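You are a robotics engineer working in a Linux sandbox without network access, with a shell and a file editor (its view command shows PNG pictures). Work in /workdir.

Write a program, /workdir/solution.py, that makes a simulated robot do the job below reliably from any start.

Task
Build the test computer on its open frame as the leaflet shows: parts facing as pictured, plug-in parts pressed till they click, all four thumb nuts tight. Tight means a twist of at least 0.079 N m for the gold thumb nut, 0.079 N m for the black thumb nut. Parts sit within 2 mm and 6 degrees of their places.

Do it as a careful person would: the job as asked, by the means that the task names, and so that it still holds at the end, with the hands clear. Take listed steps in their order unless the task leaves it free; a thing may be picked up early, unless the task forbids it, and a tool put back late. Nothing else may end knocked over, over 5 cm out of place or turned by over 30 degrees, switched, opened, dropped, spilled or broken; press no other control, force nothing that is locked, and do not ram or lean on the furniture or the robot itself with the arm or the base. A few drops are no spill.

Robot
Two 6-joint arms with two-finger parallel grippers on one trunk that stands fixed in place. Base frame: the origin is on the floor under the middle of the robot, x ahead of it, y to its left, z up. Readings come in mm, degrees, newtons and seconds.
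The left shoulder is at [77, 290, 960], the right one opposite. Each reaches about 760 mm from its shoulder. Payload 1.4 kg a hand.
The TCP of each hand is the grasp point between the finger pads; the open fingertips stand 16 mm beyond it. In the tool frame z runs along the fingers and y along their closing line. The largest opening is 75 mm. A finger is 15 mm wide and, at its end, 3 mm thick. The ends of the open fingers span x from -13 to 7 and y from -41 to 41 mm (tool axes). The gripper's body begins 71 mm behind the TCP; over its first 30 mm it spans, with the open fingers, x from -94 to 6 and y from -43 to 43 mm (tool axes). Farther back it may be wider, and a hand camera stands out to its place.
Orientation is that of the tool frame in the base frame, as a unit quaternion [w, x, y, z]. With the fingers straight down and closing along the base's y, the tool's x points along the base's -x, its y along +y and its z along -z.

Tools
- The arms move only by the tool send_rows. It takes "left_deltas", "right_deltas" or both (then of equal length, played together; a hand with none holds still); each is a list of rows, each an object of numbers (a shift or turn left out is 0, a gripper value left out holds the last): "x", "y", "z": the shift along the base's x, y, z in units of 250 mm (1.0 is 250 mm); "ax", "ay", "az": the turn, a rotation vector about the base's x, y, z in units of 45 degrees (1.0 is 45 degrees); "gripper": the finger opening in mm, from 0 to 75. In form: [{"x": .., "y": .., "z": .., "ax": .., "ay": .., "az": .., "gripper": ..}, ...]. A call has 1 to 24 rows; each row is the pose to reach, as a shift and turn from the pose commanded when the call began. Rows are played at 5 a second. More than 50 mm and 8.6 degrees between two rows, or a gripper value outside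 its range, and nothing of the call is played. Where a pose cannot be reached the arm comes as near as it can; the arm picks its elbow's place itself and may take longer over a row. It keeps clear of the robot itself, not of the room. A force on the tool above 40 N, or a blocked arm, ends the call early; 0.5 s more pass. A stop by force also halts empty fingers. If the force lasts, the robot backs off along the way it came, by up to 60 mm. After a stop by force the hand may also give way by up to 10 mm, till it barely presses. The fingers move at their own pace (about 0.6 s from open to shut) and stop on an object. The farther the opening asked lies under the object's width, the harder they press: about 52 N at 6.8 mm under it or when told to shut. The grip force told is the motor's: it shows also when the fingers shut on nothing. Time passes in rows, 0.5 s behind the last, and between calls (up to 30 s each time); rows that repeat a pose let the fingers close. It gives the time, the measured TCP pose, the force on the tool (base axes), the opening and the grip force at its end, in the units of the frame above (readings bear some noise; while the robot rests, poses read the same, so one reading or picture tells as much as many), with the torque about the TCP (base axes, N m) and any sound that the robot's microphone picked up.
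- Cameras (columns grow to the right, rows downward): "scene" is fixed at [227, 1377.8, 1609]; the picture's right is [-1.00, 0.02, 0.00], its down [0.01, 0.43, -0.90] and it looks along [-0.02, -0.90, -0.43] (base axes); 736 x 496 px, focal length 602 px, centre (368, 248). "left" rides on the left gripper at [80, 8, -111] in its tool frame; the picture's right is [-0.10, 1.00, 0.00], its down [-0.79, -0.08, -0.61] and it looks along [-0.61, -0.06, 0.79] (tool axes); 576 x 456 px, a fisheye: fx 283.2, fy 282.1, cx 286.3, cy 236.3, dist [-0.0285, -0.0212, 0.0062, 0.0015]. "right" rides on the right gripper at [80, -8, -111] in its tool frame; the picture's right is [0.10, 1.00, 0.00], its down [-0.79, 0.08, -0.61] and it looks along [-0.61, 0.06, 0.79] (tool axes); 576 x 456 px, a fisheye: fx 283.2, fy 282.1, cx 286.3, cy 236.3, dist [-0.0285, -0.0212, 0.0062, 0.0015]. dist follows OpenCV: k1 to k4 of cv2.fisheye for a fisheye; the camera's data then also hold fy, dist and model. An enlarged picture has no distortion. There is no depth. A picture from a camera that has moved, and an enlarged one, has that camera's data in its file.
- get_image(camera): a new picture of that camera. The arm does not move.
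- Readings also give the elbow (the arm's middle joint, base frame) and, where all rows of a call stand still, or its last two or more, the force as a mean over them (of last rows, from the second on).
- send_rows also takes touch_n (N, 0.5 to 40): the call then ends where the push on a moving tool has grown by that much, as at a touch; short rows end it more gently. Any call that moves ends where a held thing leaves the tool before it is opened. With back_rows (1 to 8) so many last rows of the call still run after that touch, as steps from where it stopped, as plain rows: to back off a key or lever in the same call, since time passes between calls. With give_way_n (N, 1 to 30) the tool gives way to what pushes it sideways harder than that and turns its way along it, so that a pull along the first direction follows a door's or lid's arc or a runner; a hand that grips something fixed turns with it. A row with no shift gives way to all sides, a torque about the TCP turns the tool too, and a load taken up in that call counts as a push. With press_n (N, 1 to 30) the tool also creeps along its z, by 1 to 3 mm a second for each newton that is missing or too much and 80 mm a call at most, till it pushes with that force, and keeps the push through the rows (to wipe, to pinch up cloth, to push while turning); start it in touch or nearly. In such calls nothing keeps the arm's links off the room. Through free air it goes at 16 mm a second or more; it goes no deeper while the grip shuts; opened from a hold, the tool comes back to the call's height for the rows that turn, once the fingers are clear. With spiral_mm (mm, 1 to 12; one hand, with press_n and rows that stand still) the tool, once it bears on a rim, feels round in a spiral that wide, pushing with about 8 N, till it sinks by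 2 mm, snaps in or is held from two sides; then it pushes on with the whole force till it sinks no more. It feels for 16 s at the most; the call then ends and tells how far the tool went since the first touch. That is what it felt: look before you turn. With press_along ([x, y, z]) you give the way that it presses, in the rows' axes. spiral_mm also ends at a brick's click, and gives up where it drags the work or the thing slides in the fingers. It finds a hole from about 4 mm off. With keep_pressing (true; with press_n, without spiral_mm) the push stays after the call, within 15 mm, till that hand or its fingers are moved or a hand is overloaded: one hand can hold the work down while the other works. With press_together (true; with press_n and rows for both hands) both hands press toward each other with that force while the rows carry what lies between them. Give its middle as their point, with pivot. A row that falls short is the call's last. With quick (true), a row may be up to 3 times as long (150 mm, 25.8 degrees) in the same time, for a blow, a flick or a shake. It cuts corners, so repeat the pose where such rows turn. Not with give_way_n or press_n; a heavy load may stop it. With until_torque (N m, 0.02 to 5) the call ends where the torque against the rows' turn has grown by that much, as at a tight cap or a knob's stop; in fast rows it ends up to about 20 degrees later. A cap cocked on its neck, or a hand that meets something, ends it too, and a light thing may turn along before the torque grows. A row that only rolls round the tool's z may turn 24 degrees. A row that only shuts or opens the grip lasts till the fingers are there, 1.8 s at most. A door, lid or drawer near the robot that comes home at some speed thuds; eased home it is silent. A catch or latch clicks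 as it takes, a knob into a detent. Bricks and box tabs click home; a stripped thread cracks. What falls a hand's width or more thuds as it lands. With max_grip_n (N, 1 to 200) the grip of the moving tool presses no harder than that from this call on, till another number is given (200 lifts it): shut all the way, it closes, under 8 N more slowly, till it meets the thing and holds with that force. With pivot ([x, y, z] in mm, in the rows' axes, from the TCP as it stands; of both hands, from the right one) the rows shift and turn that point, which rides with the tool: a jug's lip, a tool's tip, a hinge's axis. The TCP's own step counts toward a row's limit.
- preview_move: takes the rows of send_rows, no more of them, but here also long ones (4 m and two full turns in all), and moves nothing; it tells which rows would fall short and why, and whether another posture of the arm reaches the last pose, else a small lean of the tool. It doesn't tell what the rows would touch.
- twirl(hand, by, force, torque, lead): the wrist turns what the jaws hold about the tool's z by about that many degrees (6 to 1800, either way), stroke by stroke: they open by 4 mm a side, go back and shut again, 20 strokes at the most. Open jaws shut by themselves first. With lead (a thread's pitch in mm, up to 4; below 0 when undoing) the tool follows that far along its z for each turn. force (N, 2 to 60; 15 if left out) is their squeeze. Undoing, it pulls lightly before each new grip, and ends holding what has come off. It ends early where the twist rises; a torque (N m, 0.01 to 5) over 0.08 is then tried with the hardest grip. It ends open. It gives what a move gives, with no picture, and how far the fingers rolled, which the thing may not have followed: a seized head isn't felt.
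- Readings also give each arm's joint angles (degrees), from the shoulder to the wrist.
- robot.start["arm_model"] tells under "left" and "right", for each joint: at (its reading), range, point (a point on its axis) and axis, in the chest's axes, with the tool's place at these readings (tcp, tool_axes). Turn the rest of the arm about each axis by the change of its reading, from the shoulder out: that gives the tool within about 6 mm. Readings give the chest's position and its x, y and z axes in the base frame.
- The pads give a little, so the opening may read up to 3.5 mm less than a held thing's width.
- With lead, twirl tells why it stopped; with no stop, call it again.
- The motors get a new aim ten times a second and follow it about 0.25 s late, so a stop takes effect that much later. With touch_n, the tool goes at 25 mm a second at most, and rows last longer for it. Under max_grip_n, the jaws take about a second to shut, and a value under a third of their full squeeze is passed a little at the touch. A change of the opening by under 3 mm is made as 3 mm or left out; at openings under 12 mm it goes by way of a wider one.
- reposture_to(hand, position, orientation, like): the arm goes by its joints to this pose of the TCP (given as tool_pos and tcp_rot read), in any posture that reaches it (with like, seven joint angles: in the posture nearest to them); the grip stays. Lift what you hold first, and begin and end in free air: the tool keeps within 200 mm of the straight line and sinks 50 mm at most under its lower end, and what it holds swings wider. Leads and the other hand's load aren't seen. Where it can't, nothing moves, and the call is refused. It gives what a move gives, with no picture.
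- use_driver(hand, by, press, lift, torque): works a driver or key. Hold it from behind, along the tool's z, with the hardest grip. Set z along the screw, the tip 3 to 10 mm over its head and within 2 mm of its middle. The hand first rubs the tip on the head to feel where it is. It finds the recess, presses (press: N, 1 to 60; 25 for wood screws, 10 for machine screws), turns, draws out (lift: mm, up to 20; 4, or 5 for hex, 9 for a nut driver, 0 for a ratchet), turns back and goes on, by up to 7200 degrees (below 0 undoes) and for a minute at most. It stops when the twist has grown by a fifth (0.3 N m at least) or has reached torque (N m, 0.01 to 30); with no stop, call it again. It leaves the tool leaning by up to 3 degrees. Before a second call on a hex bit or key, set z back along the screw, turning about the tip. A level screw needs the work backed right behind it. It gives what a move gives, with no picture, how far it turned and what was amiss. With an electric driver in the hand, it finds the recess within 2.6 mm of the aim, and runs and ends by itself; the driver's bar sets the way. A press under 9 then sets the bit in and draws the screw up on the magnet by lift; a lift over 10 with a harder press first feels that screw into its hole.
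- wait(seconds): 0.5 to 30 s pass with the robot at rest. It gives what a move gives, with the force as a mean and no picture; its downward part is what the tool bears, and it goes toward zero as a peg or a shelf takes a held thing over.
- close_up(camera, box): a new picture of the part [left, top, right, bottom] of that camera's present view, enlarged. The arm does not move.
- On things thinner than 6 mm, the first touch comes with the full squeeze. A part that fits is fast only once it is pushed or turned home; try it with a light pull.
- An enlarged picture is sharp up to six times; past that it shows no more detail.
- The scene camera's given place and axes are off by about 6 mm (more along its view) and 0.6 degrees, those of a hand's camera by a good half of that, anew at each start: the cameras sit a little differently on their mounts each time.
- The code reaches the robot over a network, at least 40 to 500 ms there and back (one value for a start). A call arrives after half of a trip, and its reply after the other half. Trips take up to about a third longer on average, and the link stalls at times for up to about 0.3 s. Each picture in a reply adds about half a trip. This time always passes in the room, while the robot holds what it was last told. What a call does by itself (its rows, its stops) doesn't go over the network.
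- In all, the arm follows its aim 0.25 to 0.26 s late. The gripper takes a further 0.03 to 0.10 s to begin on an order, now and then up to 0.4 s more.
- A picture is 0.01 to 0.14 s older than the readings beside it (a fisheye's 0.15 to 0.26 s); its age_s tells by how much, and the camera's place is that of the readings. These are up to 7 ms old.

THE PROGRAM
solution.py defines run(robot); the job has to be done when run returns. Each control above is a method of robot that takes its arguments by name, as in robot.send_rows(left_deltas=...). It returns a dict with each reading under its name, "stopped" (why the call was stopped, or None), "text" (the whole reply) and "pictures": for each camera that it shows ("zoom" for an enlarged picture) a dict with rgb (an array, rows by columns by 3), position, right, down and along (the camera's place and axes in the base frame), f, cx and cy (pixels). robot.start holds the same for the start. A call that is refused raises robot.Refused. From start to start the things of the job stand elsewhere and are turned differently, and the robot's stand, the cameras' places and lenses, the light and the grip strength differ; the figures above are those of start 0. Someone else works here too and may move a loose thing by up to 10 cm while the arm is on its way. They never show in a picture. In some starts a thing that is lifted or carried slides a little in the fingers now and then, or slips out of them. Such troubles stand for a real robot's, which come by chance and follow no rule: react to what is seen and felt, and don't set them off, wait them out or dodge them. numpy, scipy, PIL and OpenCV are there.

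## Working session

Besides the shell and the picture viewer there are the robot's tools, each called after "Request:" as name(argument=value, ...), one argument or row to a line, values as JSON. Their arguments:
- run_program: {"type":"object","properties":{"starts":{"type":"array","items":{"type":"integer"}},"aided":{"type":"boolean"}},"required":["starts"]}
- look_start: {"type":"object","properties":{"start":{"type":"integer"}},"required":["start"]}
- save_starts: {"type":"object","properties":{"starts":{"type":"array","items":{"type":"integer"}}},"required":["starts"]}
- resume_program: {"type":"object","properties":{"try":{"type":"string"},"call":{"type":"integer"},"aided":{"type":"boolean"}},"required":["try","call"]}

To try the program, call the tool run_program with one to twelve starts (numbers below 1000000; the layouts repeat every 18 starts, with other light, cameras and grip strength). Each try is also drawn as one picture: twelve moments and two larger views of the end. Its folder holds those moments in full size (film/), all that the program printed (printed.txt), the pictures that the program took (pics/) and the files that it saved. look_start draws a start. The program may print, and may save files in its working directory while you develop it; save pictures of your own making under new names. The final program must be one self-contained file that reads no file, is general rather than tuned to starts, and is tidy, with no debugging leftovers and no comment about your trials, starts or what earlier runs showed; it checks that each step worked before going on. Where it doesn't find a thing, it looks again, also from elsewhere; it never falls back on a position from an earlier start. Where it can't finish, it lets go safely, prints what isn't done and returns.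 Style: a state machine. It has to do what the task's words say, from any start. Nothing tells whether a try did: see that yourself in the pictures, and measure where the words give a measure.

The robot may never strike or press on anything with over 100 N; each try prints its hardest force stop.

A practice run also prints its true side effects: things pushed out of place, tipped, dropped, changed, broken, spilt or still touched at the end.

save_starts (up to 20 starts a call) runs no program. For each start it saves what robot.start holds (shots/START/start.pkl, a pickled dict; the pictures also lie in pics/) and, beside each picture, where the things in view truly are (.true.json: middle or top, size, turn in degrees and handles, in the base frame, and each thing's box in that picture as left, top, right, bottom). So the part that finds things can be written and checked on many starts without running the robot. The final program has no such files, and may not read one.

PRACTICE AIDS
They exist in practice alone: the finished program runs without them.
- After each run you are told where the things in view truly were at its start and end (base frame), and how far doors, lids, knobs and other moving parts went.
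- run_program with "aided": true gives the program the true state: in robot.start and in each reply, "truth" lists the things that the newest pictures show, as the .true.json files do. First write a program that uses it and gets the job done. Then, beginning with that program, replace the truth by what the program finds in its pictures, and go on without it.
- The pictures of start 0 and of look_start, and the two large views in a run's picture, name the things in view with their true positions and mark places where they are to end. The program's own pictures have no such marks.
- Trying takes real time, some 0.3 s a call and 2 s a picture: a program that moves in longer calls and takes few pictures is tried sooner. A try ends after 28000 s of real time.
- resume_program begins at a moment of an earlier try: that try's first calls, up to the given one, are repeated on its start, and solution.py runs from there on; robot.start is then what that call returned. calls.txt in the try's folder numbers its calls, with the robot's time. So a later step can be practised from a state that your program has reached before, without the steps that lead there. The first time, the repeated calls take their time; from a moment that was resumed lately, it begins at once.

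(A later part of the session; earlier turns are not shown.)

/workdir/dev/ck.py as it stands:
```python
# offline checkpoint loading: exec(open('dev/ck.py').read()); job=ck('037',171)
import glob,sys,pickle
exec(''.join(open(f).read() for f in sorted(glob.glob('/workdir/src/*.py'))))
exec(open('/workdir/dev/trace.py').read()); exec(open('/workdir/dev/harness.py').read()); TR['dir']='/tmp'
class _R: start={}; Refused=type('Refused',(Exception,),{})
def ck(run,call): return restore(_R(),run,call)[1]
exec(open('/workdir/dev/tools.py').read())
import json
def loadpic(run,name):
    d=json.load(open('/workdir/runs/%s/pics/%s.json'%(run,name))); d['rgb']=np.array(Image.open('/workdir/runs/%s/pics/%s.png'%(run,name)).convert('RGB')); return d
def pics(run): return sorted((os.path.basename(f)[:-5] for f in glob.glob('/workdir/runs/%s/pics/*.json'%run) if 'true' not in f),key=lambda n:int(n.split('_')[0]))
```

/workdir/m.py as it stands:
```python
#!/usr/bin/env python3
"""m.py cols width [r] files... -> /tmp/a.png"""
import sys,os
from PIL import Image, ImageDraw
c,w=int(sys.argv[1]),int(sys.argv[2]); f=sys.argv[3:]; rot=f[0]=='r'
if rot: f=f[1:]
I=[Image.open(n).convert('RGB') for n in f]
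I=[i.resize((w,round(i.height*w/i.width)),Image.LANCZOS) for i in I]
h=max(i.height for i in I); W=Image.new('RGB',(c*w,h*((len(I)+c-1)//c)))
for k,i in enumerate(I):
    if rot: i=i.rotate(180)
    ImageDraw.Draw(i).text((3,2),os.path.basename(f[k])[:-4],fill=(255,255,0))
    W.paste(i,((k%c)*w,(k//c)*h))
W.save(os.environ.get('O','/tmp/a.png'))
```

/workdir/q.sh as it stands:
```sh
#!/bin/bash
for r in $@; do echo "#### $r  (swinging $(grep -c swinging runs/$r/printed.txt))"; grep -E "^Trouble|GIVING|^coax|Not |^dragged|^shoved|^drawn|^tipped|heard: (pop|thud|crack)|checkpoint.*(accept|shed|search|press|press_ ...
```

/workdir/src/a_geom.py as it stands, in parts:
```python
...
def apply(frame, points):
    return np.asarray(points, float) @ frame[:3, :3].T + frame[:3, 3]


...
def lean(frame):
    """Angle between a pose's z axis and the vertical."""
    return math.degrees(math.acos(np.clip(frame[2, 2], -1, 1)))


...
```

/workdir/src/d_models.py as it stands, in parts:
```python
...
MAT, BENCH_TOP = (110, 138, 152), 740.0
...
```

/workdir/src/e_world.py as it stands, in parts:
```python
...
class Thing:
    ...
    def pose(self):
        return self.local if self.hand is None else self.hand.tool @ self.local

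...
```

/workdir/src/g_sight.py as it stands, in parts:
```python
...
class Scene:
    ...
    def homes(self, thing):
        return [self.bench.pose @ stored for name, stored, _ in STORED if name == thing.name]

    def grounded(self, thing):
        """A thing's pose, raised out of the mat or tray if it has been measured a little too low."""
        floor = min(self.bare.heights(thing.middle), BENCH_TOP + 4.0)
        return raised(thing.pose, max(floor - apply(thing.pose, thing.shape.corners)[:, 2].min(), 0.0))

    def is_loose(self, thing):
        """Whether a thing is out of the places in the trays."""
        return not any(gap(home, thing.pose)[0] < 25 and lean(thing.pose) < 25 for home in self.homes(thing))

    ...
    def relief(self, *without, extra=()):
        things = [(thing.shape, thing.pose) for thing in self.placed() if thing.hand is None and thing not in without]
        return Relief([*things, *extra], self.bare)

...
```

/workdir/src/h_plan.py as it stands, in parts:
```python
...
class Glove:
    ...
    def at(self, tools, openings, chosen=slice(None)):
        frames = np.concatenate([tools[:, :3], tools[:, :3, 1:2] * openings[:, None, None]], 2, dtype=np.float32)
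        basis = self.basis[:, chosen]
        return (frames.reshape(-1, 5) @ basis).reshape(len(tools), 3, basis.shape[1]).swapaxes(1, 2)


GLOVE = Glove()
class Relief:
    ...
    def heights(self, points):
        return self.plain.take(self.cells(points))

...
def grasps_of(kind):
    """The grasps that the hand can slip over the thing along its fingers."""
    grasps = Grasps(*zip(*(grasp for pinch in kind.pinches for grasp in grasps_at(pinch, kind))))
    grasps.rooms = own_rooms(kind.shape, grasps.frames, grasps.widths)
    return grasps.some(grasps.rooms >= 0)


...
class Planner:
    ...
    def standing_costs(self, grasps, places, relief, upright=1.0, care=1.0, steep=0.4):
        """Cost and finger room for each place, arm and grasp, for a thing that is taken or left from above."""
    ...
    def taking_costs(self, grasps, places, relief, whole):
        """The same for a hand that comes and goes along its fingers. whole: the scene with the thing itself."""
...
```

```bash
cd /workdir && cat > /tmp/t1.py <<'E'
exec(open('/workdir/dev/ck.py').read())
job=ck('066_start117',501)
S=job.scene; P=job.planner; t=job.thing
print(t.name,t.pose.round(2),lean(t.pose), BENCH_TOP)
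print('grounded',S.grounded(t)[:3,3], apply(t.pose,t.shape.corners)[:,2].min())
g=grasps_of(t.kind); print(len(g.frames), np.unique(g.widths,return_counts=True))
place=S.grounded(t)
tools=place@g.frames
rel=S.relief(t); whole=S.relief()
down=tools[:,2,2]<-0.12
print('down',down.sum())
room=rel.room(tools,g.widths)
for w in np.unique(g.widths):
    k=down&(g.widths==w)
    print(w,k.sum(),(room[k]>=0).sum())
    pts=GLOVE.at(tools[k],g.widths[k]+5.4)
    d=(pts[...,2]-rel.heights(pts)).min(1)
    o=np.argsort(-d)[:6]
    print([(round(float(d[i]),1),tools[k][i][:3,2].round(2).tolist(), int(room[k][i])) for i in o])
c,r=P.standing_costs(g,place[None],rel,steep=.12); print(np.isfinite(c).sum())
c,r=P.taking_costs(g,place[None],rel,whole); print(np.isfinite(c).sum())
print(S.is_loose(t),[h[:3,3] for h in S.homes(t)])
E
OMP_NUM_THREADS=1 python3 /tmp/t1.py; grep -n "def contact_frame_model" -A12 src/d_models.py;  grep -n "def trays" -B2 -A32 src/d_models.py
```

```text
contact frame [[  0.93  -0.05   0.37 474.35]
 [  0.06   1.    -0.   261.74]
 [ -0.37   0.02   0.93 755.06]
 [  0.     0.     0.     1.  ]] 21.524734430674552 740.0
grounded [474.35 261.74 755.06] 744.5983307969034
304 (array([ 7., 18., 54.]), array([ 96, 112,  96]))
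down 132
7.0 36 5
[(12.6, [0.91, -0.2, -0.36], 1), (12.4, [0.93, 0.06, -0.37], 2), (11.9, [0.88, 0.31, -0.35], 1), (10.5, [0.83, -0.45, -0.33], 1), (8.6, [0.78, 0.55, -0.31], -1), (6.5, [0.91, -0.2, -0.36], 0)]
18.0 52 36
[(7.9, [-0.29, -0.5, -0.82], 2), (7.9, [-0.34, -0.26, -0.9], 2), (7.7, [-0.34, -0.26, -0.9], 2), (7.6, [-0.29, -0.5, -0.82], 2), (6.1, [-0.29, -0.5, -0.82], 2), (6.0, [-0.34, -0.26, -0.9], 2)]
54.0 44 0
[(0.4, [-0.29, -0.5, -0.82], -1), (0.3, [-0.34, -0.26, -0.9], -1), (0.1, [-0.34, -0.26, -0.9], -1), (0.1, [-0.29, -0.5, -0.82], -1), (0.1, [-0.37, 0.26, -0.89], -1), (0.0, [-0.22, -0.71, -0.67], -1)]
25
0
False [array([456.56, 265.46, 756.  ])]
79:def contact_frame_model():
80-    solids = well(0, 0, (54, 54), (0, 7), 8, RED, BEVEL)
81-    for side in (1, -1):
82-        solids += [box((-9, 9), span(side * 38.5, 25), (0, 7), RED),
83-                   rod(0, side * STUD_SPREAD, 4.7, (-0.03, 7.03), (50, 22, 20))]
84-    return Shape(solids)
85-
86-
87-PLATE_TOP, BOARD_ON_FRAME = 10.6, (0.0, 20.0, 22.2)
88-STUDS = [(x, BOARD_ON_FRAME[1] + y) for x in (-HOLE_SPREAD, HOLE_SPREAD) for y in (-HOLE_SPREAD, HOLE_SPREAD)]
89-
90-
91-def frame_model():
215-
216-
217:def trays():
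218-    return [(board_tray_model(), pose()), (rack_model(), pose(RACK_AT))]
```

```bash
cd /workdir && ./q.sh 066_start108 | cut -c1-190 | uniq | head -70; grep -n "button" runs/066_start108/printed.txt | cut -c1-170 | head -40
```

```text
#### 066_start108  (swinging 3)
  Trouble in 'put_down': the left arm was stopped: stopped in row 15 (left hand): the held thing left the tool
(16 searches) 
  drawn [-62.79 -16.82   0.  ] [-64.93 -17.6    3.01] (67.19116099673639, 1.1329442132038325) [ 9.3  2.2 -7.2] 8.1
  Trouble in 'check': the mainboard does not sit right
  !!!! GIVING UP mainboard

14:guess button 0.12 [630.12 157.56 748.  ]
15:guess button 0.12 [393.82 355.26 752.  ]
16:guess button 0.2 [306.08 315.04 750.55]
17:guess button 0.13 [309.9 309.2 748. ]
18:guess button 0.18 [461.52 402.82 752.  ]
35:guess button 0.57 [344.67  44.04 748.  ]
36:guess button 0.64 [345.28  44.86 748.  ]
37:012 iden button        ok  q0.76 s0.81 c0.71 n285 su1.7 tw[ -1.2  -0.6  -2.1   0.3   0.1 -11.8] @[343.6  33.7 745.9]
98:choose button pick left 7.45 29.4 [-0.  0. -1.] [342.68  34.09 747.97]
99:== checkpoint 100 pick button t=158 real=291
100:038 meas button        ok  q0.74 s0.77 c0.72 n459 su1.1 tw[ 1.8  0.9 -0.1  0.3 -0.1 -0.3] @[344.5  35.  747.8]
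101:039 meas button        ok  q0.72 s0.79 c0.66 n578 su1.3 tw[0.7 0.8 0.3 0.  0.1 0. ] @[343.7  35.1 748.3]
104:== checkpoint 110 arrange button t=178 real=310
105:choose button deliver left 6.37 29.4 [-0.  0. -1.] [397.46 532.54 748.  ]
106:== checkpoint 110 deliver button t=178 real=311
107:== checkpoint 110 put_down button t=178 real=311
110:== checkpoint 112 recover button t=183 real=316
111:== checkpoint 116 search button t=189 real=321
112:guess button -0.44 [519.44 312.69 772.81]
113:guess button 0.0 [299.82 174.22 549.  ]
114:guess button -0.58 [390.74 438.73 765.19]
115:guess button -0.83 [414.34 382.97 759.4 ]
116:guess button -0.45 [606.54 335.25 775.89]
117:guess button -0.25 [404.79 192.91 762.24]
118:== checkpoint 120 search button t=196 real=332
119:guess button 0.73 [306.33 217.09 749.3 ]
120:guess button 0.73 [308.43 223.79 750.34]
122:040 iden button        BAD q0.45 s0.33 c0.61 n325 su1.7 tw[ 1.1  1.7  0.6 -6.3  6.3  7.8] @[311.9 234.8 755.6]
123:guess button -0.13 [491.   357.08 780.1 ]
124:guess button 0.0 [607.91 401.2  800.08]
125:guess button 0.0 [414.71 -52.29 785.45]
126:guess button 0.0 [707.8  -65.38 811.63]
127:guess button -0.33 [410.28 146.76 761.51]
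128:guess button -0.05 [416.71 274.26 760.37]
129:== checkpoint 124 search button t=203 real=345
130:guess button -0.02 [481.68 362.57 780.67]
131:guess button -0.2 [475.38 361.23 774.46]
132:guess button -0.67 [ 382.07 -109.16  765.47]
133:guess button -0.11 [665.43 -73.57 762.89]
134:guess button 0.0 [673.56 -16.75 752.96]
```

```bash
cd /workdir && grep -n "iden button\|^choose\|checkpoint.*\(draw\|pick\|accept\)" runs/066_start108/printed.txt | cut -c1-170 | sed -n 8,50p; ./m.py 3 600 runs/066_start108/m040.jpg runs/066_start108/m041.jpg runs/066_start108/m042.jpg runs/066_start108/m096.jpg runs/066_start108/m100.jpg runs/066_start108/m101.jpg
```

```text
98:choose button pick left 7.45 29.4 [-0.  0. -1.] [342.68  34.09 747.97]
99:== checkpoint 100 pick button t=158 real=291
105:choose button deliver left 6.37 29.4 [-0.  0. -1.] [397.46 532.54 748.  ]
122:040 iden button        BAD q0.45 s0.33 c0.61 n325 su1.7 tw[ 1.1  1.7  0.6 -6.3  6.3  7.8] @[311.9 234.8 755.6]
202:041 iden button        BAD q0.47 s0.34 c0.67 n372 su1.4 tw[ 1.6 -0.7  0.2  5.4 -4.6  1.7] @[313.7 253.6 761.1]
206:042 iden button        BAD q0.48 s0.35 c0.65 n325 su2.5 tw[  1.4   2.2   0.9  -2.7 -16.2   6.8] @[310.5 202.5 750.5]
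225:== checkpoint 169 draw button t=322 real=464
233:choose mainboard pick left 5.48 40.7 [-0.    0.26 -0.97] [548.59 407.98 761.45]
234:== checkpoint 184 pick mainboard t=355 real=497
239:choose mainboard deliver left 2.27 36.7 [-0.01  0.27 -0.96] [444.82 158.36 762.23]
255:choose mainboard pick left 5.28 40.7 [-0.03  0.25 -0.97] [444.52 159.51 764.89]
256:== checkpoint 207 pick mainboard t=399 real=548
261:choose mainboard deliver left 1.44 40.7 [-0.01  0.26 -0.97] [444.68 159.54 762.29]
280:choose mainboard pick left 5.28 40.7 [-0.03  0.25 -0.97] [444.57 159.92 764.83]
281:== checkpoint 233 pick mainboard t=446 real=600
286:choose mainboard deliver left 1.45 40.7 [-0.01  0.26 -0.97] [444.75 159.63 762.31]
304:choose mainboard pick left 5.28 40.7 [-0.03  0.25 -0.97] [444.45 159.46 764.99]
305:== checkpoint 258 pick mainboard t=489 real=653
310:choose mainboard deliver left 1.45 40.7 [-0.01  0.26 -0.97] [444.72 159.61 762.32]
326:choose mainboard pick left 5.28 40.7 [-0.03  0.25 -0.97] [444.47 159.69 765.  ]
327:== checkpoint 281 pick mainboard t=528 real=699
332:choose mainboard deliver left 1.47 40.7 [-0.01  0.26 -0.96] [444.72 159.69 762.34]
351:choose mainboard pick left 5.29 40.7 [-0.03  0.25 -0.97] [444.63 160.09 764.95]
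352:== checkpoint 307 pick mainboard t=576 real=753
357:choose mainboard deliver left 1.47 40.7 [-0.01  0.26 -0.96] [444.78 159.74 762.36]
373:choose mainboard pick left 5.29 40.7 [-0.03  0.25 -0.97] [444.67 160.03 764.89]
374:== checkpoint 330 pick mainboard t=615 real=798
379:choose mainboard deliver left 1.46 40.7 [-0.01  0.26 -0.96] [444.79 159.8  762.37]
```

View /tmp/a.png

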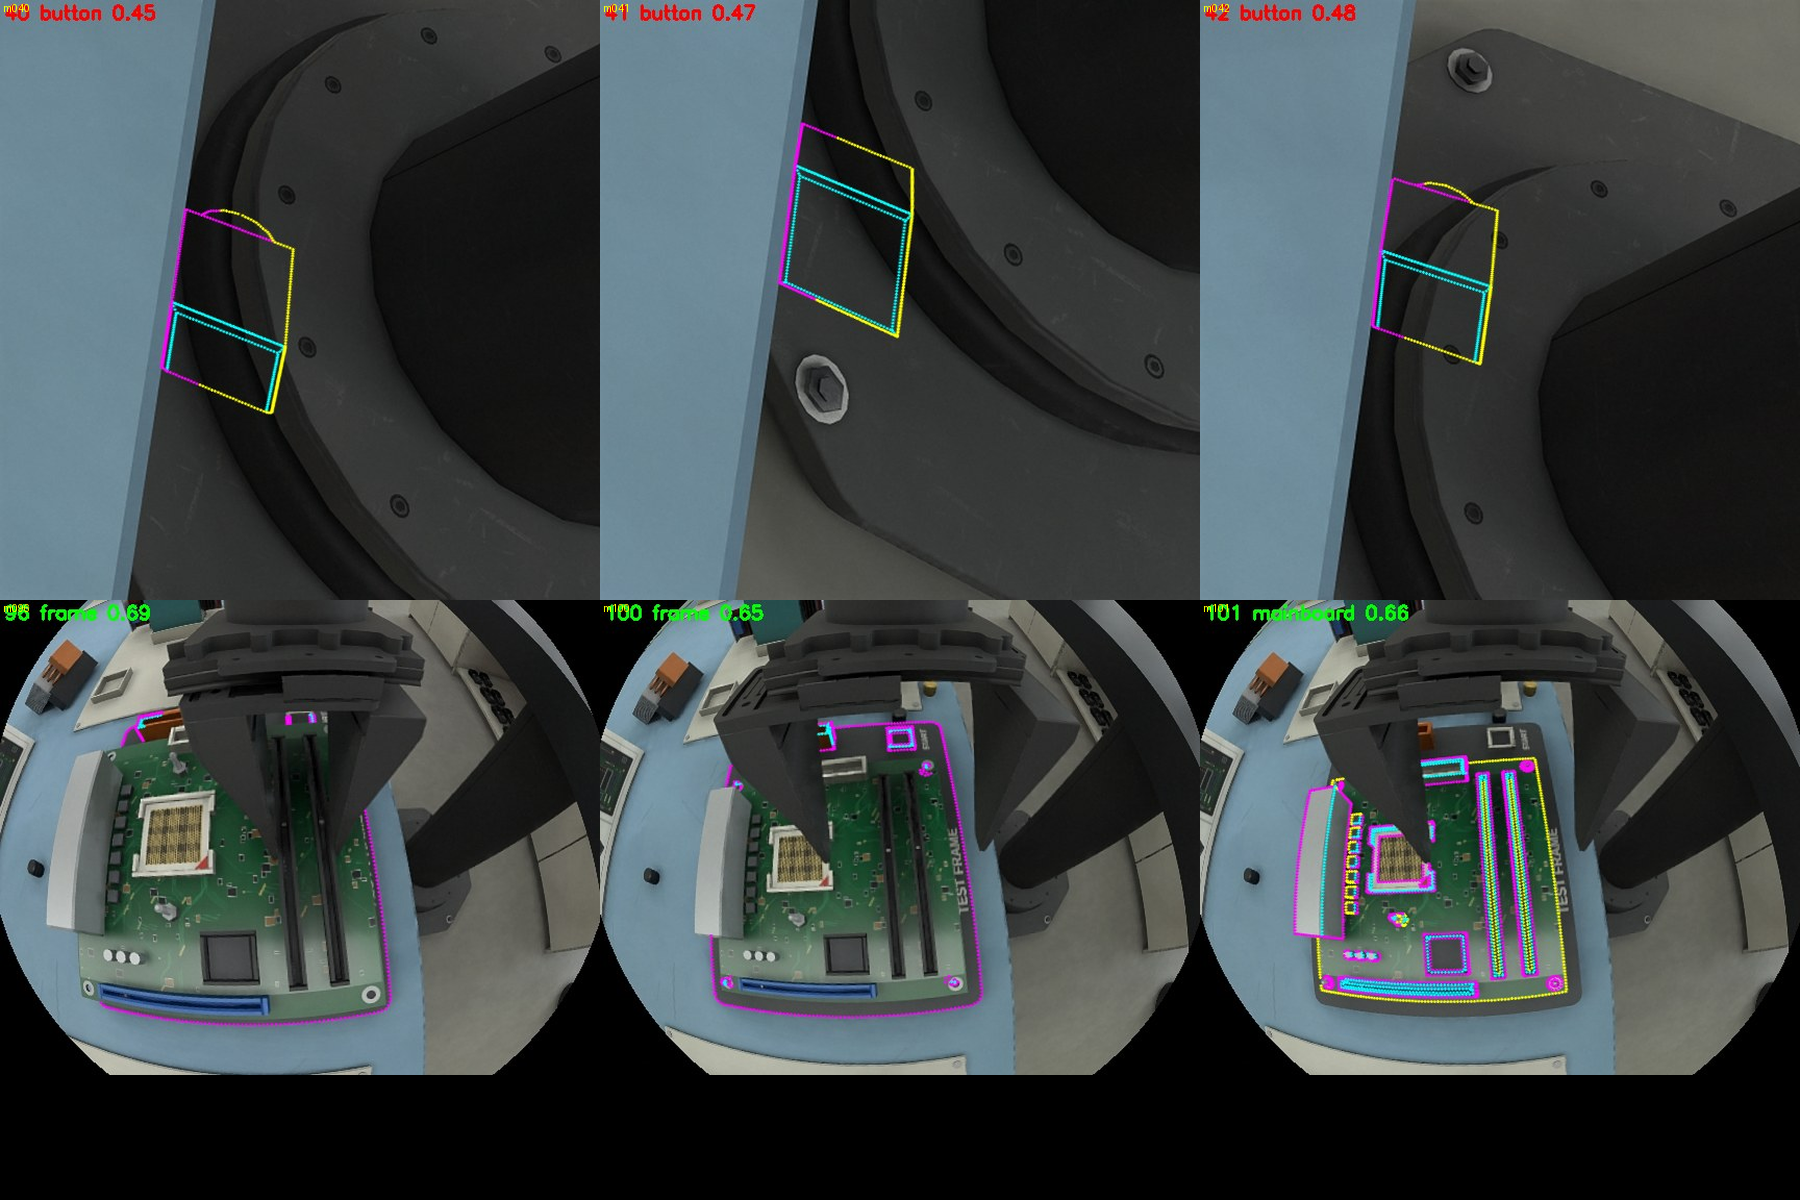

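```bash
cd /workdir && sed -n 104,232p runs/066_start108/printed.txt | grep -v "^guess" | cut -c1-190 | head -50; ls runs/066_start108/pics | grep png | sed -n 35,80p | tr '\n' ' '; grep -n "" runs/066_start108/calls.txt | sed -n 110,128p | cut -c1-160
```

```text
== checkpoint 110 arrange button t=178 real=310
choose button deliver left 6.37 29.4 [-0.  0. -1.] [397.46 532.54 748.  ]
== checkpoint 110 deliver button t=178 real=311
== checkpoint 110 put_down button t=178 real=311
   #111 send_rows [] stopped in row 15 (left hand): the held thing left the tool; the commanded pose is now the measured one []
Trouble in 'put_down': the left arm was stopped: stopped in row 15 (left hand): the held thing left the tool; the commanded pose is now the measured one
== checkpoint 112 recover button t=183 real=316
== checkpoint 116 search button t=189 real=321
== checkpoint 120 search button t=196 real=332
   cand [(0.38, 153), (0.33, 141), (0.45, 111), (0.35, 130), (0.22, 180), (0.26, 180), (0.18, 180), (0.17, 90), (0.19, 90), (0.14, 0), (0.33, 0)] 0.32 0.95 0.6
040 iden button        BAD q0.45 s0.33 c0.61 n325 su1.7 tw[ 1.1  1.7  0.6 -6.3  6.3  7.8] @[311.9 234.8 755.6]
== checkpoint 124 search button t=203 real=345
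== checkpoint 126 search button t=212 real=351
== checkpoint 129 search button t=219 real=358
== checkpoint 132 search button t=227 real=366
== checkpoint 135 search button t=236 real=374
== checkpoint 138 search button t=244 real=383
== checkpoint 141 search button t=253 real=391
== checkpoint 144 search button t=262 real=400
swinging [-0.05 -0.38  0.74 -0.45 -0.11 -0.03]
== checkpoint 148 search button t=273 real=409
== checkpoint 151 search button t=282 real=418
== checkpoint 155 search button t=289 real=427
== checkpoint 159 search button t=297 real=436
   cand [(0.47, 145), (0.45, 124), (0.32, 149), (0.31, 113)] 0.51 0.85 0.56
041 iden button        BAD q0.47 s0.34 c0.67 n372 su1.4 tw[ 1.6 -0.7  0.2  5.4 -4.6  1.7] @[313.7 253.6 761.1]
   cand [(0.48, 115), (0.46, 138), (0.45, 123), (0.45, 142)] 0.56 0.97 0.56
042 iden button        BAD q0.48 s0.35 c0.65 n325 su2.5 tw[  1.4   2.2   0.9  -2.7 -16.2   6.8] @[310.5 202.5 750.5]
== checkpoint 164 search button t=304 real=450
== checkpoint 166 search button t=314 real=455
== checkpoint 169 arrange button t=322 real=463
pull (71.1606473469197, 3.206753157728605) left [-62.79 -16.82   0.  ] [-78.  -58.   29.1]
== checkpoint 169 draw button t=322 real=464
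043 meas frame         ok  q0.79 s0.80 c0.79 n388 su1.0 tw[ 1.5 -0.5  0.4 -0.1 -0.1 -0.2] @[502.4 158.1 740.4]
044 meas frame         ok  q0.76 s0.72 c0.79 n299 su1.5 tw[ 0.3  0.1 -0.2  0.1 -0.1 -0.2] @[501.4 158.7 739.8]
close_on miss [ 0.11 -0.11 -0.13]
gripped 8.1 8.5
drawn [-62.79 -16.82   0.  ] [-64.93 -17.6    3.01] (67.19116099673639, 1.1329442132038325) [ 9.3  2.2 -7.2] 8.1
045 meas frame         ok  q0.80 s0.81 c0.79 n630 su1.7 tw[-2.2  6.9 -0.   0.1  0.3  5.2] @[444.  139.3 740. ]
== checkpoint 184 arrange button t=355 real=497
045_left.png 046_zoom.png 047_left.png 051_right.png 052_zoom.png 053_right.png 055_right.png 056_right.png 058_zoom.png 059_right.png 060_zoom.png 061_right.png 062_zoom.png 063_zoom.png 064_zoom.png 065_zoom.png 068_right.png 069_right.png 070_zoom.png 072_right.png 073_right.png 075_zoom.png 076_right.png 082_zoom.png 083_zoom.png 087_zoom.png 095_zoom.png 106_zoom.png 107_zoom.png 110_zoom.png 116_zoom.png 127_zoom.png 128_zoom.png 131_zoom.png 144_left.png 145_zoom.png 148_left.png 149_zoom.png 150_zoom.png 153_left.png 156_right.png 160_left.png 164_right.png 167_left.png 171_right.png 174_left.png 110:110 178.3 s send_rows
111:111 182.4 s send_rows
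112:112 183.3 s reposture_to
113:113 184.5 s send_rows
114:114 187.3 s send_rows
115:115 188.2 s reposture_to
116:116 189.1 s reposture_to
117:117 194.3 s send_rows
118:118 195.9 s send_rows
119:119 196.1 s get_image
120:120 197.9 s close_up
121:121 203.1 s send_rows
122:122 203.3 s get_image
123:123 204.1 s close_up
124:124 207.4 s close_up
125:125 212.0 s send_rows
126:126 212.2 s get_image
127:127 216.2 s send_rows
128:128 219.0 s send_rows
```

```bash
cd /workdir && sed -n 1,77p src/g_sight.py; sed -n 99,472p src/g_sight.py
```

```text
# --------------------------------------------------------------------- scene

def in_holder(name, height=5.0, axes=None):
    return pose(np.add(RACK_AT, (*HOLDERS[name][:2], height)), axes)


STORED = [("mainboard", pose((0, 0, 21.6)), (1.5, 1.5, 0.3, 0.3, 0.3, 1.0)),
          ("processor", pose((-150, 60, 16)), (4, 4, 0.3, 0.5, 0.5, 7)),
          ("contact frame", pose((-150, -35, 16)), (8, 5, 1.5, 1, 8, 3)),
          ("memory", in_holder("near memory", 4, ry(3.4)), (0.5, 0.5, 0.5, 0.4, 3, 0.4)),
          ("memory", in_holder("far memory", 4, ry(-3.4)), (0.5, 0.5, 0.5, 0.4, 3, 0.4)),
          ("power module", in_holder("power", 4), (0.5, 0.5, 0.5, 2, 0.5, 0.7)),
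          ("drive", in_holder("drive", 4), (0.5, 1.0, 0.5, 2, 0.5, 0.7)),
          ("card", in_holder("card", 4), (0.5, 1.0, 0.5, 3, 0.5, 0.5)),
          ("cooler", in_holder("cooler", 4), (1, 1, 0.5, 1, 1, 1)),
          ("fan", in_holder("fan", 44), (1, 1, 0.5, 1, 2, 1))]
LANDMARKS = (("mainboard",), ("memory", "power module", "drive", "card"))
LOOSE = ["frame", "heat sink", "gold nut", "gold nut", "button", "black nut", "black nut"]
STILL, STANDING = np.zeros((6, 6)), variances((0.1, 0.1, 0.02, 0.02, 0.02, 0.05))
SETTLED, NUDGED = variances((0.8, 0.8, 0.1, 0.2, 0.2, 1.5)), variances((6.0, 6.0, 0.2, 0.1, 0.1, 4.0))
SLIDING, SLIPPED = variances((0.15, 0.05, 0.15, 0.08, 0.3, 0.08)), variances((5.0, 0.7, 5.0, 2.0, 14.0, 2.0))
UNSURE, TOPPLED = variances((1.5, 0.1, 1.5, 0.3, 1.5, 0.3)), variances((3.0, 3.0, 3.0, 6.0, 6.0, 5.0))
SQUARE_TURNS = Rotation.create_group("O").as_matrix()
LYING, TILTED = np.array([1.0, 1.0, 0.3, 0.5, 0.5, 1.0]), np.array([1.0, 1.0, 4.0, 8.0, 8.0, 1.0])


def across_sight(view, point):
    return np.linalg.svd((point - view.eye[:3, 3])[None])[2][1:]


def along_to(origin, ray, height):
    """Where a ray comes to a height."""
    return origin + ray * (height - origin[2]) / ray[2]


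def settled(kind, frame, floor):
    """The resting pose into which a thing falls from a pose close to it."""
    best = None
    for rest, k in itertools.product(kind.rests, range(kind.repeats)):
        rest = rest @ pose(axes=rz(360 * k / kind.repeats))
        swing = frame[:3, :3] @ rest[:3, :3].T
        if best is None or swing[2, 2] > best[0]:
            best = swing[2, 2], pose(axes=rz(heading(swing))) @ rest
    lowest = kind.shape.corners[apply(frame, kind.shape.corners)[:, 2].argmin()]
    return shifted(best[1], np.r_[(apply(frame, lowest) - apply(best[1], lowest))[:2], floor])


class Scene:
    """The bench and all that is on it, kept up to date from the hands' pictures."""

    def __init__(self, robot):
        self.belief, self.ear = Belief(), Ear()
        self.arms = [Arm(robot, side, self.belief, self.ear) for side in ("left", "right")]
        common = np.zeros((6, len(self.belief.covariance)))
        for arm in self.arms:
            common[:, arm.calibration.slot][:, Calibration.STAND] = lever(pose((500, 0, BENCH_TOP)), arm.chain.base).T
        self.belief.covariance += common.T @ variances((40, 40, 8, 0.7, 0.7, 2.5)) @ common
        self.kinds = catalogue()
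        self.mat = mat_model()
        self.bench = Thing("bench", Kind(joined([(self.mat, pose()), *trays()]), MAT, 0.0), self.belief)
        stocks = [[(self.kinds[name].shape, stored) for name, stored, _ in STORED if name in names] for names in LANDMARKS]
        self.landmarks = [Thing("tray", Kind(joined([tray, *stock]), TRAY, 0.0), self.belief) for tray, stock in zip(trays(), stocks)]
        self.fingers = Thing("fingers", Kind(hand_shape(75.0), FINGER, 0.0), self.belief)
        self.things = [Thing(name, self.kinds[name], self.belief) for name in [entry[0] for entry in STORED] + LOOSE]
        self.computer, self.fitted = self.named("frame")[0], {}

    def named(self, name):
        return [thing for thing in self.things if thing.name == name]

    def placed(self):
        return [thing for thing in self.things if thing.local is not None]

    def homes(self, thing):
        return [self.bench.pose @ stored for name, stored, _ in STORED if name == thing.name]

    def relief(self, *without, extra=()):
        things = [(thing.shape, thing.pose) for thing in self.placed() if thing.hand is None and thing not in without]
        return Relief([*things, *extra], self.bare)

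    def scenery(self, *without):
        """Shapes and poses of all that a camera may see."""
        hands = [(hand_shape(round(arm.opening, 1)), arm.tool) for arm in self.arms if self.fingers not in without]
        if any(thing in self.landmarks for thing in without):
            return [(self.mat, self.bench.pose), *hands]
        return [(thing.shape, thing.pose) for thing in [self.bench, *self.placed()]
                if thing.local is not None and thing not in without] + hands

    # ---- measuring

    def match(self, arm, view, thing, change=STILL):
        """Fits a thing to a picture, as widely as the doubt about it and a change since the last look ask."""
        view.eye = arm.eye
        middle, radius = thing.middle, min(thing.shape.radius, 150.0)
        own = thing.rows(middle)[:, thing.slot]
        rows = thing.rows(middle) - arm.calibration.eye_rows(arm.posture, middle)
        sight = middle - view.eye[:3, 3]
        noise = variances([0.08] * 3 + [math.degrees(0.08 / radius)] * 3) + own @ change @ own.T
        noise[:3, :3] += np.outer(sight, sight) * (0.14 / radius + 1.0 / radius ** 2) ** 2
        match = Match([view], thing.shape, thing.pose, self.belief.doubt(rows) + noise, self.scenery(thing)).solve()
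        match.rows, match.change, match.colours = rows, change, match.colouring()
        match.quality = math.sqrt(match.support * match.colours) * (match.count >= 8)
        match.good = match.quality >= np.interp(min(match.doubt, 0.6 * match.moved + 0.5), (1.0, 4.0), (0.3, 0.42)) and match.surprise < 7.0
        return match

    def adopt(self, thing, match):
        self.belief.loosen(thing, match.change)
        self.belief.learn(match.rows, match.prior, match.twist, match.covariance)

    def measure(self, arm, view, thing, change=STILL, upset=None, least=0.0):
        """Measures a thing that may have moved a little or, if that fits clearly better, a good deal."""
        match = self.match(arm, view, thing, change)
        if upset is not None and (match.quality < 0.62 or match.surprise > 4.0):
            wide = self.match(arm, view, thing, upset)
            match = wide if wide.good and (wide.quality > match.quality + 0.06 or not match.good) else match
        good = match.good and match.quality >= least
        trace("measure", thing.name + "*" * (match.change is upset), match, good, view, self)
        if good and not (thing.hand is arm and thing.seen and match.moved < 0.1):
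            self.adopt(thing, match)
            view.eye, thing.seen = arm.eye, True
        return good

    def exposure(self, view, thing, frame=None):
        """The share of a thing that is in a picture and not hidden."""
        points = apply(thing.pose if frame is None else frame, thing.shape.edges.mean(1)[::len(thing.shape.edges) // 60 + 1])
        reach = np.linalg.norm(points - view.eye[:3, 3], axis=1)
        depth = cast(self.scenery(thing), view.eye[:3, 3], unit(points - view.eye[:3, 3]))[0]
        return np.mean(view.shows(view.project(points)) & (depth > reach - 5))

    def zoom(self, arm, points, margin=10.0):
        """An enlarged picture of some points and their surroundings."""
        lens = arm.lens
        lens.eye = arm.eye
        pixels = lens.project(np.asarray(points))
        low, high = pixels.min(0), pixels.max(0)
        least = max(48.0 * (lens.rays((low + high) / 2) @ lens.eye[:3, 2]) ** 2, 16.0)
        half = min(max((high - low).max() / 2 + margin / lens.grain(np.mean(points, axis=0)), least), 200.0)
        middle = np.clip((low + high) / 2, half + 1, lens.size - half - 1)
        return self.picture(arm, [*(middle - half), *(middle + half)])

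    def picture(self, arm, box=None):
        """A new picture, with its exposure and tint set by what is known to be in it."""
        view = arm.picture(box)
        if arm.oriented:
            pixels = np.stack(np.meshgrid(*(np.linspace(4, size - 5, 24) for size in view.size)), -1).reshape(-1, 2)
            _, colour, normal, _ = cast(self.scenery(), view.eye[:3, 3], view.rays(pixels))
            expected, seen = shaded(colour, normal), sample(view.blurred(1.5), pixels)
            good = ~np.isnan(expected[:, 0]) & (likeness(seen, expected) > 0.25) & view.shows(pixels)
            if good.sum() > 40:
                view.rgb, view.blurs = view.rgb * np.float32(np.median((expected[good] + 5) / (seen[good] + 5), axis=0)), {}
        return view

    def look_at(self, arm, thing, change=STILL, upset=None, least=0.0):
        """Measures a thing in an enlarged picture."""
        doubt = self.belief.doubt(thing.rows(thing.middle) - arm.calibration.eye_rows(arm.posture, thing.middle)) + change
        margin = (8.0 if upset is None else 14.0) + min(1.5 * math.sqrt(np.trace(doubt[:3, :3])), 30.0)
        return self.measure(arm, self.zoom(arm, apply(thing.pose, thing.shape.corners), margin), thing, change, upset, least)

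    # ---- getting to know the cameras and the bench

    def calibrate(self, arm):
        """Learns from the fingers how the camera sits, and from the mat how it tints."""
        view = arm.picture()
        pixels = np.stack(np.meshgrid(*(np.arange(0, size, 4) for size in view.size)), -1).reshape(-1, 2)
        colours = sample(view.rgb, pixels[view.rays(pixels)[:, 2] < -0.5])
        mat = colours[likeness(colours, np.array(MAT, float)) > 0.5]
        if len(mat) > 200:
            arm.gain = arm.gain * MAT / np.median(mat, axis=0)
        self.fingers.shape = hand_shape(round(arm.opening, 1))
        self.fingers.put(pose(), STILL, arm)
        tips = [(x, y * (arm.opening / 2 + 10), z) for x, z in ((7, TIP), (-30, -20)) for y in (-1, 1)]
        return self.measure(arm, self.zoom(arm, apply(arm.tool, tips)), self.fingers)

    def orient(self, arm):
        """Finds the trays in an arm's first pictures, with the help of the parts stored on them."""
        view, board = arm.picture(), self.kinds["mainboard"]
        if self.bench.local is None:
            arm.oriented = any(self.try_bench(arm, view, pixel) for pixel in self.spots(view, board, board.marks[0], None))
            for thing, (_, stored, spread) in zip(self.things, STORED if arm.oriented else ()):
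                thing.put(self.bench.pose @ stored, variances(spread))
            return
        for tray in sorted(self.landmarks, key=lambda tray: view.grain(tray.middle)):
            view.eye = arm.eye
            if self.exposure(view, tray) > 0.75 and view.grain(tray.middle) < 1.7:
                arm.oriented |= self.look_at(arm, tray, least=0.55)

    def try_bench(self, arm, view, pixel):
        """Takes a green patch for the mainboard on its tray, and sees whether that fits."""
        stored, before = STORED[0][1], self.belief.covariance.copy()
        point = view.on_level(pixel, BENCH_TOP + stored[2, 3])
        for thing in (self.bench, *self.landmarks):
            thing.put(pose(point - stored[:3, 3]), STILL)
        self.belief.tie(across_sight(view, point) @ arm.calibration.eye_rows(arm.posture, point)[:3], np.eye(2) * 20.0 ** 2)
        if not self.look_at(arm, self.landmarks[0], least=0.58):
            self.bench.local, self.belief.covariance = None, before
            return False
        offset = arm.calibration.values[:3] * (1, 1, 0)
        for thing in (self.bench, *self.landmarks):
            thing.local = shifted(thing.local, -offset)
        for each in self.arms:
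            each.calibration.values[:3] -= offset
        return True

    # ---- finding things

    def ground(self, view):
        """For a grid of pixels: the colours expected, and where nothing new can be made out."""
        grid = np.stack(np.meshgrid(*(np.arange(0, size, 2) for size in view.size)), -1)
        x, y, _ = np.moveaxis(apply(inverse(self.bench.pose), view.on_level(grid, BENCH_TOP + 20)), -1, 0)
        inside = (x > BENCH_X[0] - 60) & (x < 330) & (y > BENCH_Y[0] - 50) & (y < BENCH_Y[1] + 30) & view.shows(grid)
        expected = np.full((*inside.shape, 3), np.nan)
        _, colour, normal, _ = cast(self.scenery(), view.eye[:3, 3], view.rays(grid[inside]))
        expected[inside] = shaded(colour, normal)
        return expected

    def spots(self, view, kind, mark, expected):
        """Pixels where a patch of a telling colour shows that nothing known accounts for, the likeliest first."""
        seen = view.blurred(0.7)[::2, ::2]
        like = likeness(seen, mark.colour)
        if expected is not None and kind.shape.radius < 20:
            like = np.maximum(like, likeness(seen, 0.75 * mark.colour + 0.25 * expected))
        mask = like > 0.4
        if expected is not None:
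            known = np.isnan(expected[..., 0]) | (likeness(np.nan_to_num(expected), mark.colour) > 0.4)
            mask &= (like > likeness(seen, expected)) & ~known
        size = 1 + 2 * (kind.shape.radius > 40)
        mask = cv2.morphologyEx(mask.astype(np.uint8), cv2.MORPH_OPEN, np.ones((2, 2) if size == 1 else (size, size)))
        mask = cv2.morphologyEx(mask, cv2.MORPH_CLOSE, np.ones((size, size)))
        _, _, stats, centres = cv2.connectedComponentsWithStats(mask)
        found = []
        for cells, pixel in zip(stats[1:, cv2.CC_STAT_AREA], 2 * centres[1:]):
            area = cells * (2 * view.grain(view.on_level(pixel, BENCH_TOP + 10))) ** 2
            if 0.1 * mark.patch < area < min(6 * kind.shape.radius ** 2, 12 * mark.patch) and view.rays(pixel)[2] < -0.25:
                crowded = 0.0 if expected is None or kind.shape.radius > 20 else 1.0 - self.plainness(view, pixel, expected)
                found.append((abs(math.log(area / mark.patch)) + 5.0 * crowded, pixel))
        return [pixel for _, pixel in sorted(found, key=lambda entry: entry[0])]

    @staticmethod
    def plainness(view, pixel, expected):
        """How well the surroundings of a small thing at a pixel look as they should."""
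        ring = np.array([rz(angle)[:2, 0] for angle in range(0, 360, 15)]) * 19.0 / view.grain(view.on_level(pixel, BENCH_TOP + 10))
        x, y = np.clip((pixel + ring) / 2, 0, np.array(expected.shape[1::-1]) - 1).astype(int).T
        return likeness(view.blurred(0.7)[2 * y, 2 * x], expected[y, x]).mean()

    def clues(self, view, thing, expected):
        """Marks and pixels worth a closer look. A thing that was lost may show any of its colours, not far from where it was."""
        kind = thing.kind
        if thing.last is None:
            return [(kind.marks[0], pixel) for pixel in self.spots(view, kind, kind.marks[0], expected)[:4]]
        found = [(gap(pose(view.on_level(pixel, BENCH_TOP + 10)), thing.last)[0] + 25 * rank, mark, pixel)
                 for mark in kind.marks for rank, pixel in enumerate(self.spots(view, kind, mark, expected))]
        return [(mark, pixel) for far, mark, pixel in sorted(found, key=lambda entry: entry[0])[:5] if far < 400 or kind.shape.radius < 20]

    def support(self, point):
        """Height of what lies under a point."""
        fixed = [(thing.shape, thing.pose) for thing in (self.bench, self.computer) if thing.local is not None]
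        offsets = np.array([(0, 0, 0), (4, 0, 0), (-4, 0, 0), (0, 4, 0), (0, -4, 0)])
        drops = [cast(fixed, np.r_[point[:2], BENCH_TOP + 300] + offset, -UP[None])[0][0] for offset in offsets]
        return BENCH_TOP + 300 - min(np.median(drops), 300.0)

    def resting(self, kind, mark, origin, ray):
        """Poses on level ground that put a coloured patch on a ray, each with the rank of the side that it rests on."""
        for rank, rest in enumerate(kind.rests):
            height = apply(rest, mark.at)[2]
            floor = self.support(along_to(origin, ray, BENCH_TOP + height))
            for yaw in range(0, 360 // kind.repeats if abs(rest[2, 2]) > 0.99 else 360, 30):
                frame = pose(axes=rz(yaw)) @ rest
                yield shifted(frame, along_to(origin, ray, floor + height) - apply(frame, mark.at)), rank

    def guesses(self, view, thing, mark, ray):
        """Rated poses on level ground that put a coloured patch near a ray: the best ones, and the best on each side."""
        kind, others, random, rated = thing.kind, self.scenery(thing), np.random.default_rng(0), []
        for frame, rank in self.resting(kind, mark, view.eye[:3, 3], ray):
            jitter = random.normal(size=(48, 6)) * (*[0.1 * kind.shape.radius + max(0.5, view.grain(frame[:3, 3]))] * 2, 0, 0, 0, 8)
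            frames = twisted(frame, apply(frame, kind.shape.middle), jitter * (np.arange(48) > 0)[:, None])
            scores = Pattern(view, kind.shape, frame, others).rate(frames)
            rated.append((scores.max(), frames[scores.argmax()], rank))
        rated.sort(key=lambda entry: -entry[0] * (1.0 if entry[2] == 0 else 0.96))
        ranks = [rank for *_, rank in rated]
        rated = [entry[:2] for k, entry in enumerate(rated) if k < 3 or ranks[:k].count(ranks[k]) < 1 + (len(kind.rests) < 4)]
        return sorted(rated, key=lambda entry: -entry[0])[:8]

    def evidence(self, view, thing, point):
        return Evidence(view, thing.shape, self.scenery(thing), point)

    def tumbled(self, view, thing, mark, ray):
        """Rated poses of a fallen thing near a ray, which may lean on whatever is there."""
        kind, origin, ground, random = thing.kind, view.eye[:3, 3], self.relief(thing), np.random.default_rng(0)
        point = origin + ray * min(cast(self.scenery(thing), origin, ray[None])[0][0] - 8.0, 900.0)
        evidence, radius = self.evidence(view, thing, point), kind.shape.radius
        probes = kind.shape.middle + radius * np.array([UP, -UP] + [(1, 0, 0)] * (kind.repeats == 1))

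        def bettered(frames, count, spread, keep):
            jitter = random.normal(size=(count, len(frames), 6)) * spread * np.repeat((0.12 * radius, 9.0), 3)
            jitter[0], jitter[:count // 3, :, 3:5] = 0.0, 0.0
            tries = twisted(frames, placed(frames, kind.shape.middle[None])[:, 0], jitter)
            tries = ground.lowered(kind, tries.reshape(-1, 4, 4), ray)
            gains = evidence.rate(tries)[0]
            best = gains.reshape(count, -1).argmax(0) * len(frames) + np.arange(len(frames))
            best = best[spaced(placed(tries[best], probes).reshape(len(best), -1), np.argsort(-gains[best]), 0.6 * radius, keep)]
            return tries[best], gains[best]

        axes = [rz(yaw) @ rest[:3, :3] for rest in kind.rests for yaw in range(0, 360, 15)] * 3
        axes = np.concatenate([axes, Rotation.random(1200, random_state=0).as_matrix()])
        frames = np.array([pose(point - each @ mark.at, each) for each in axes])
        for stage in ((3, 1.2, 50), (30, 1.0, 24), (40, 0.7, 12), (50, 0.4, 12)):
            frames, gains = bettered(frames, *stage)
        flips = [turned_about(pose(), kind.shape.middle, flip) for flip in SQUARE_TURNS]
        frames = np.concatenate([frames, frames[0] @ np.array(flips)])
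        for stage in ((24, 0.4, 10), (50, 0.2, 4)):
            frames, gains = bettered(frames, *stage)
        return [(gain, frame) for gain, frame in zip(gains, frames) if gain >= gains[0] - 0.3 * abs(gains[0])]

    def try_pose(self, arm, view, thing, frame, spread):
        """Fits a thing from a guess that was read off this picture. Gives the fit and the belief that goes with it."""
        before = self.belief.covariance.copy()
        thing.put(frame, variances(spread * (80, 80, 1, 1, 1, 10)))
        rows = thing.rows(thing.middle) - arm.calibration.eye_rows(arm.posture, thing.middle)
        self.belief.tie(across_sight(view, thing.middle) @ rows[:3], np.eye(2) * (0.06 * thing.shape.radius + 0.6) ** 2)
        match = self.match(arm, view, thing)
        match.belief, self.belief.covariance, thing.local = self.belief.covariance, before, None
        return match

    def identify(self, arm, view, thing, mark, pixel):
        """Looks whether a coloured patch is the thing, and how it lies. One that was lost may lean on something."""
        ray, fallen = view.rays(pixel), thing.last is not None and thing is not self.computer
        guess, least = (self.tumbled, (0.15, 0.25)) if fallen else (self.guesses, (0.2, 0.3) if thing.shape.radius < 20 else (0.25, 0.35))
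        guesses = guess(view, thing, mark, ray)
        trace("guess", thing.name, guesses[0][0], apply(guesses[0][1], thing.shape.middle))
        if guesses[0][0] < least[0]:
            return False
        if thing.shape.radius < 90 * view.grain(guesses[0][1][:3, 3]):
            view = self.zoom(arm, apply(guesses[0][1], thing.shape.corners), 0.5 * thing.shape.radius)
            guesses = guess(view, thing, mark, ray)
            trace("guess", thing.name, guesses[0][0], apply(guesses[0][1], thing.shape.middle))
            if guesses[0][0] < least[1]:
                return False
        if fallen and guesses[0][0] > 0.7:
            guesses += self.guesses(view, thing, mark, ray)
        return self.recognise(arm, view, thing, [frame for _, frame in guesses], 30 < thing.shape.radius < 120)

    def recognise(self, arm, view, thing, frames, tilted, rival=0.0):
        """Takes the thing to be where it best fits a picture from some guesses, if it fits well."""
        spreads = [TILTED if tilted or gap(frame, settled(thing.kind, frame, 0.0))[1] > 3 else LYING for frame in frames]
        matches = [self.try_pose(arm, view, thing, frame, spread) for frame, spread in zip(frames, spreads)]
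        best = max(matches, key=lambda match: match.quality + np.interp(lean(match.frame), (20, 40, 140, 160), (0.03, 0, 0, -0.05)))
        least = 0.56 if thing.shape.radius < 20 else 0.52
        if thing.last is not None:
            gain, area = np.ravel(self.evidence(view, thing, apply(best.frame, thing.shape.middle)).rate(best.frame[None]))
            least += np.interp(gain / (area + 0.05), (0.0, 0.2, 0.5, 1.2), (0.2, 0.06, 0.0, -0.05))
            trace("   cand", [(round(m.quality, 2), round(lean(m.frame))) for m in matches], gain / (area + 0.05), area, least)
        good = best.quality >= max(least, rival) and self.exposure(view, thing, best.frame) > 0.65
        trace("identify", thing.name, best, good, view, self)
        if good:
            self.belief.covariance, thing.local, thing.hand, thing.seen = best.belief, best.guess, None, True
            self.adopt(thing, best)
            view.eye, thing.certain = arm.eye, thing.name != "fan"
            (self.turn_nut if thing.certain else self.turn_fan)(view, thing)
        return good

    def turn_fan(self, view, fan):
        """Takes the fan to be turned as its hub and its blades tell, if a picture shows one of its faces well."""
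        frame, origin = fan.pose, view.eye[:3, 3]
        eye = apply(inverse(frame), origin)

        def seen(radii, angles):
            points = np.array([rx(angle) @ (12.5 * np.sign(eye[0]), radius, 0) for radius in radii for angle in angles])
            sights, pixels = apply(frame, points) - origin, view.project(apply(frame, points))
            free = view.shows(pixels) & (cast(self.scenery(fan), origin, unit(sights))[0] > np.linalg.norm(sights, axis=1))
            return unit(points - eye)[free], tones(sample(view.blurred(0.7), pixels))[free], free.mean()

        _, hub, hub_share = seen((4, 9), range(0, 360, 30))
        _, housing, housing_share = seen((42,), [corner + aside for corner in range(45, 360, 90) for aside in (-13, 13)])
        rays, blades, share = seen((16.5, 18, 23, 24, 28.5, 29.5, 34.5), [angle for angle in range(0, 360, 2) if abs(angle % 90 - 45) > 7])
        if abs(unit(eye)[0]) < 0.5 or view.grain(fan.middle) > 0.7 or min(hub_share, housing_share, share) < 0.45:
            return
        bright = np.median(hub[:, 0]) - np.median(housing[:, 0]) > 0.45
        turns, rotor = [rz(0 if bright == (eye[0] < 0) else 180) @ rx(roll) for roll in range(0, 360, 90)], rotor_model()
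        fits = np.array([np.corrcoef(np.isfinite(rotor.cast(eye @ axes, rays @ axes)[0]), blades[:, 1].clip(0, 1))[0, 1] for axes in turns])
        trace("blades", unit(eye)[0], share, np.median(hub[:, 0]) - np.median(housing[:, 0]), fits)
        if fits.max() > max(0.25, np.sort(fits)[-2] + 0.13):
            fan.local, fan.certain = fan.local @ pose(axes=turns[fits.argmax()]), True

    def turn_nut(self, view, thing):
        """Takes a nut to be the other way round if its foot shows no hole, or its top shows one. Gives whether it does."""
        frame, top, toward = thing.pose, thing.shape.high[2], unit(view.eye[:3, 3] - thing.middle)
        end, circle = top * (frame[:3, 2] @ toward > 0), np.array([rz(angle)[0] for angle in range(0, 360, 20)])

        def brightness(points):
            return sample(view.blurred(1.0), view.project(apply(frame, points + end * UP))).sum(-1)

        if not thing.kind.bored or abs(frame[:3, 2] @ toward) < 0.4 or view.grain(thing.middle) > 0.6:
            return False
        contrast = min(brightness(0.8 * circle + off).mean() for off in 1.0 * circle) / np.percentile(brightness(4.0 * circle), 35)
        trace("hole", thing.name, end, contrast, frame[:3, 2] @ toward)
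        if contrast > 0.5 if end else contrast < 0.8:
            return False
        thing.local = thing.local @ pose(top * UP, rx(180))
        return True

    def reconsider(self, arm, thing):
        """Takes a small thing to lie on another side if that fits a picture clearly better. Gives whether it does."""
        view, mark, frame = self.zoom(arm, apply(thing.pose, thing.shape.corners)), thing.kind.marks[0], thing.local
        quality = self.match(arm, view, thing).quality
        if quality > 0.45 and self.turn_nut(view, thing):
            return True
        guesses = self.guesses(view, thing, mark, unit(apply(frame, mark.at) - view.eye[:3, 3])) if quality < 0.62 else []
        frames = [guess for _, guess in guesses if 37 < lean(inverse(frame) @ guess) <= (143 if thing.kind.bored else 180)]
        if frames and self.recognise(arm, view, thing, frames, False, quality + 0.07):
            return True
        thing.local = frame
        return False

    def look_back(self, arm, thing):
        """Looks closely for a lost thing: as it last stood, back in its holder, and anywhere near."""
        view = self.zoom(arm, [(*thing.last[:2, 3], BENCH_TOP + 15)], thing.shape.radius + 50.0)
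        frames = [home for home in self.homes(thing) if all(gap(home, other.pose)[0] > 10 for other in self.placed())]
        points = apply(thing.last, thing.kind.skin)
        fall = max((points[:, 2] - self.relief().heights(points)).min(), 0.0)
        frames = [frame for frame in frames + [raised(thing.last, -fall)] * int(fall < 25) if self.exposure(view, thing, frame) > 0.65]
        if not (frames and self.recognise(arm, view, thing, frames, True)):
            self.find_missing(arm, view)

    def plainly_shown(self, view, thing):
        return view.grain(thing.middle) < 0.25 + 0.1 * min(thing.shape.radius, 14.0) and self.exposure(view, thing) > 0.7

    def looks_right(self, view, thing):
        """Whether the colours in a wide picture are much as the thing should make them."""
        jitter = np.random.default_rng(0).normal(size=(60, 6)) * (2.5, 2.5, 0.5, 0, 0, 1)
        pattern = Pattern(view, thing.shape, thing.pose, self.scenery(thing))
        return pattern.rate(twisted(thing.pose, thing.middle, jitter)).max() > 0.42

    def scan(self, arm):
        """Takes a wide picture, checks what is known against it and looks in it for what is missing."""
        view = self.picture(arm)
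        for thing in sorted(self.things, key=lambda thing: -thing.shape.radius):
            if thing.local is not None and thing.hand is None and self.plainly_shown(view, thing):
                if not (thing.seen and self.looks_right(view, thing)):
                    if not self.look_at(arm, thing, SETTLED if thing.seen else STILL, NUDGED if thing.seen else None, 0.38):
                        thing.forget()
                    view.eye = arm.eye
        self.find_missing(arm, view)

    def find_missing(self, arm, view):
        expected = None
        for thing in sorted(self.things, key=lambda thing: -thing.shape.radius):
            if thing.local is None:
                expected = self.ground(view) if expected is None else expected
                if any(self.identify(arm, view, thing, *clue) for clue in self.clues(view, thing, expected)):
                    expected, view.eye = None, arm.eye
```

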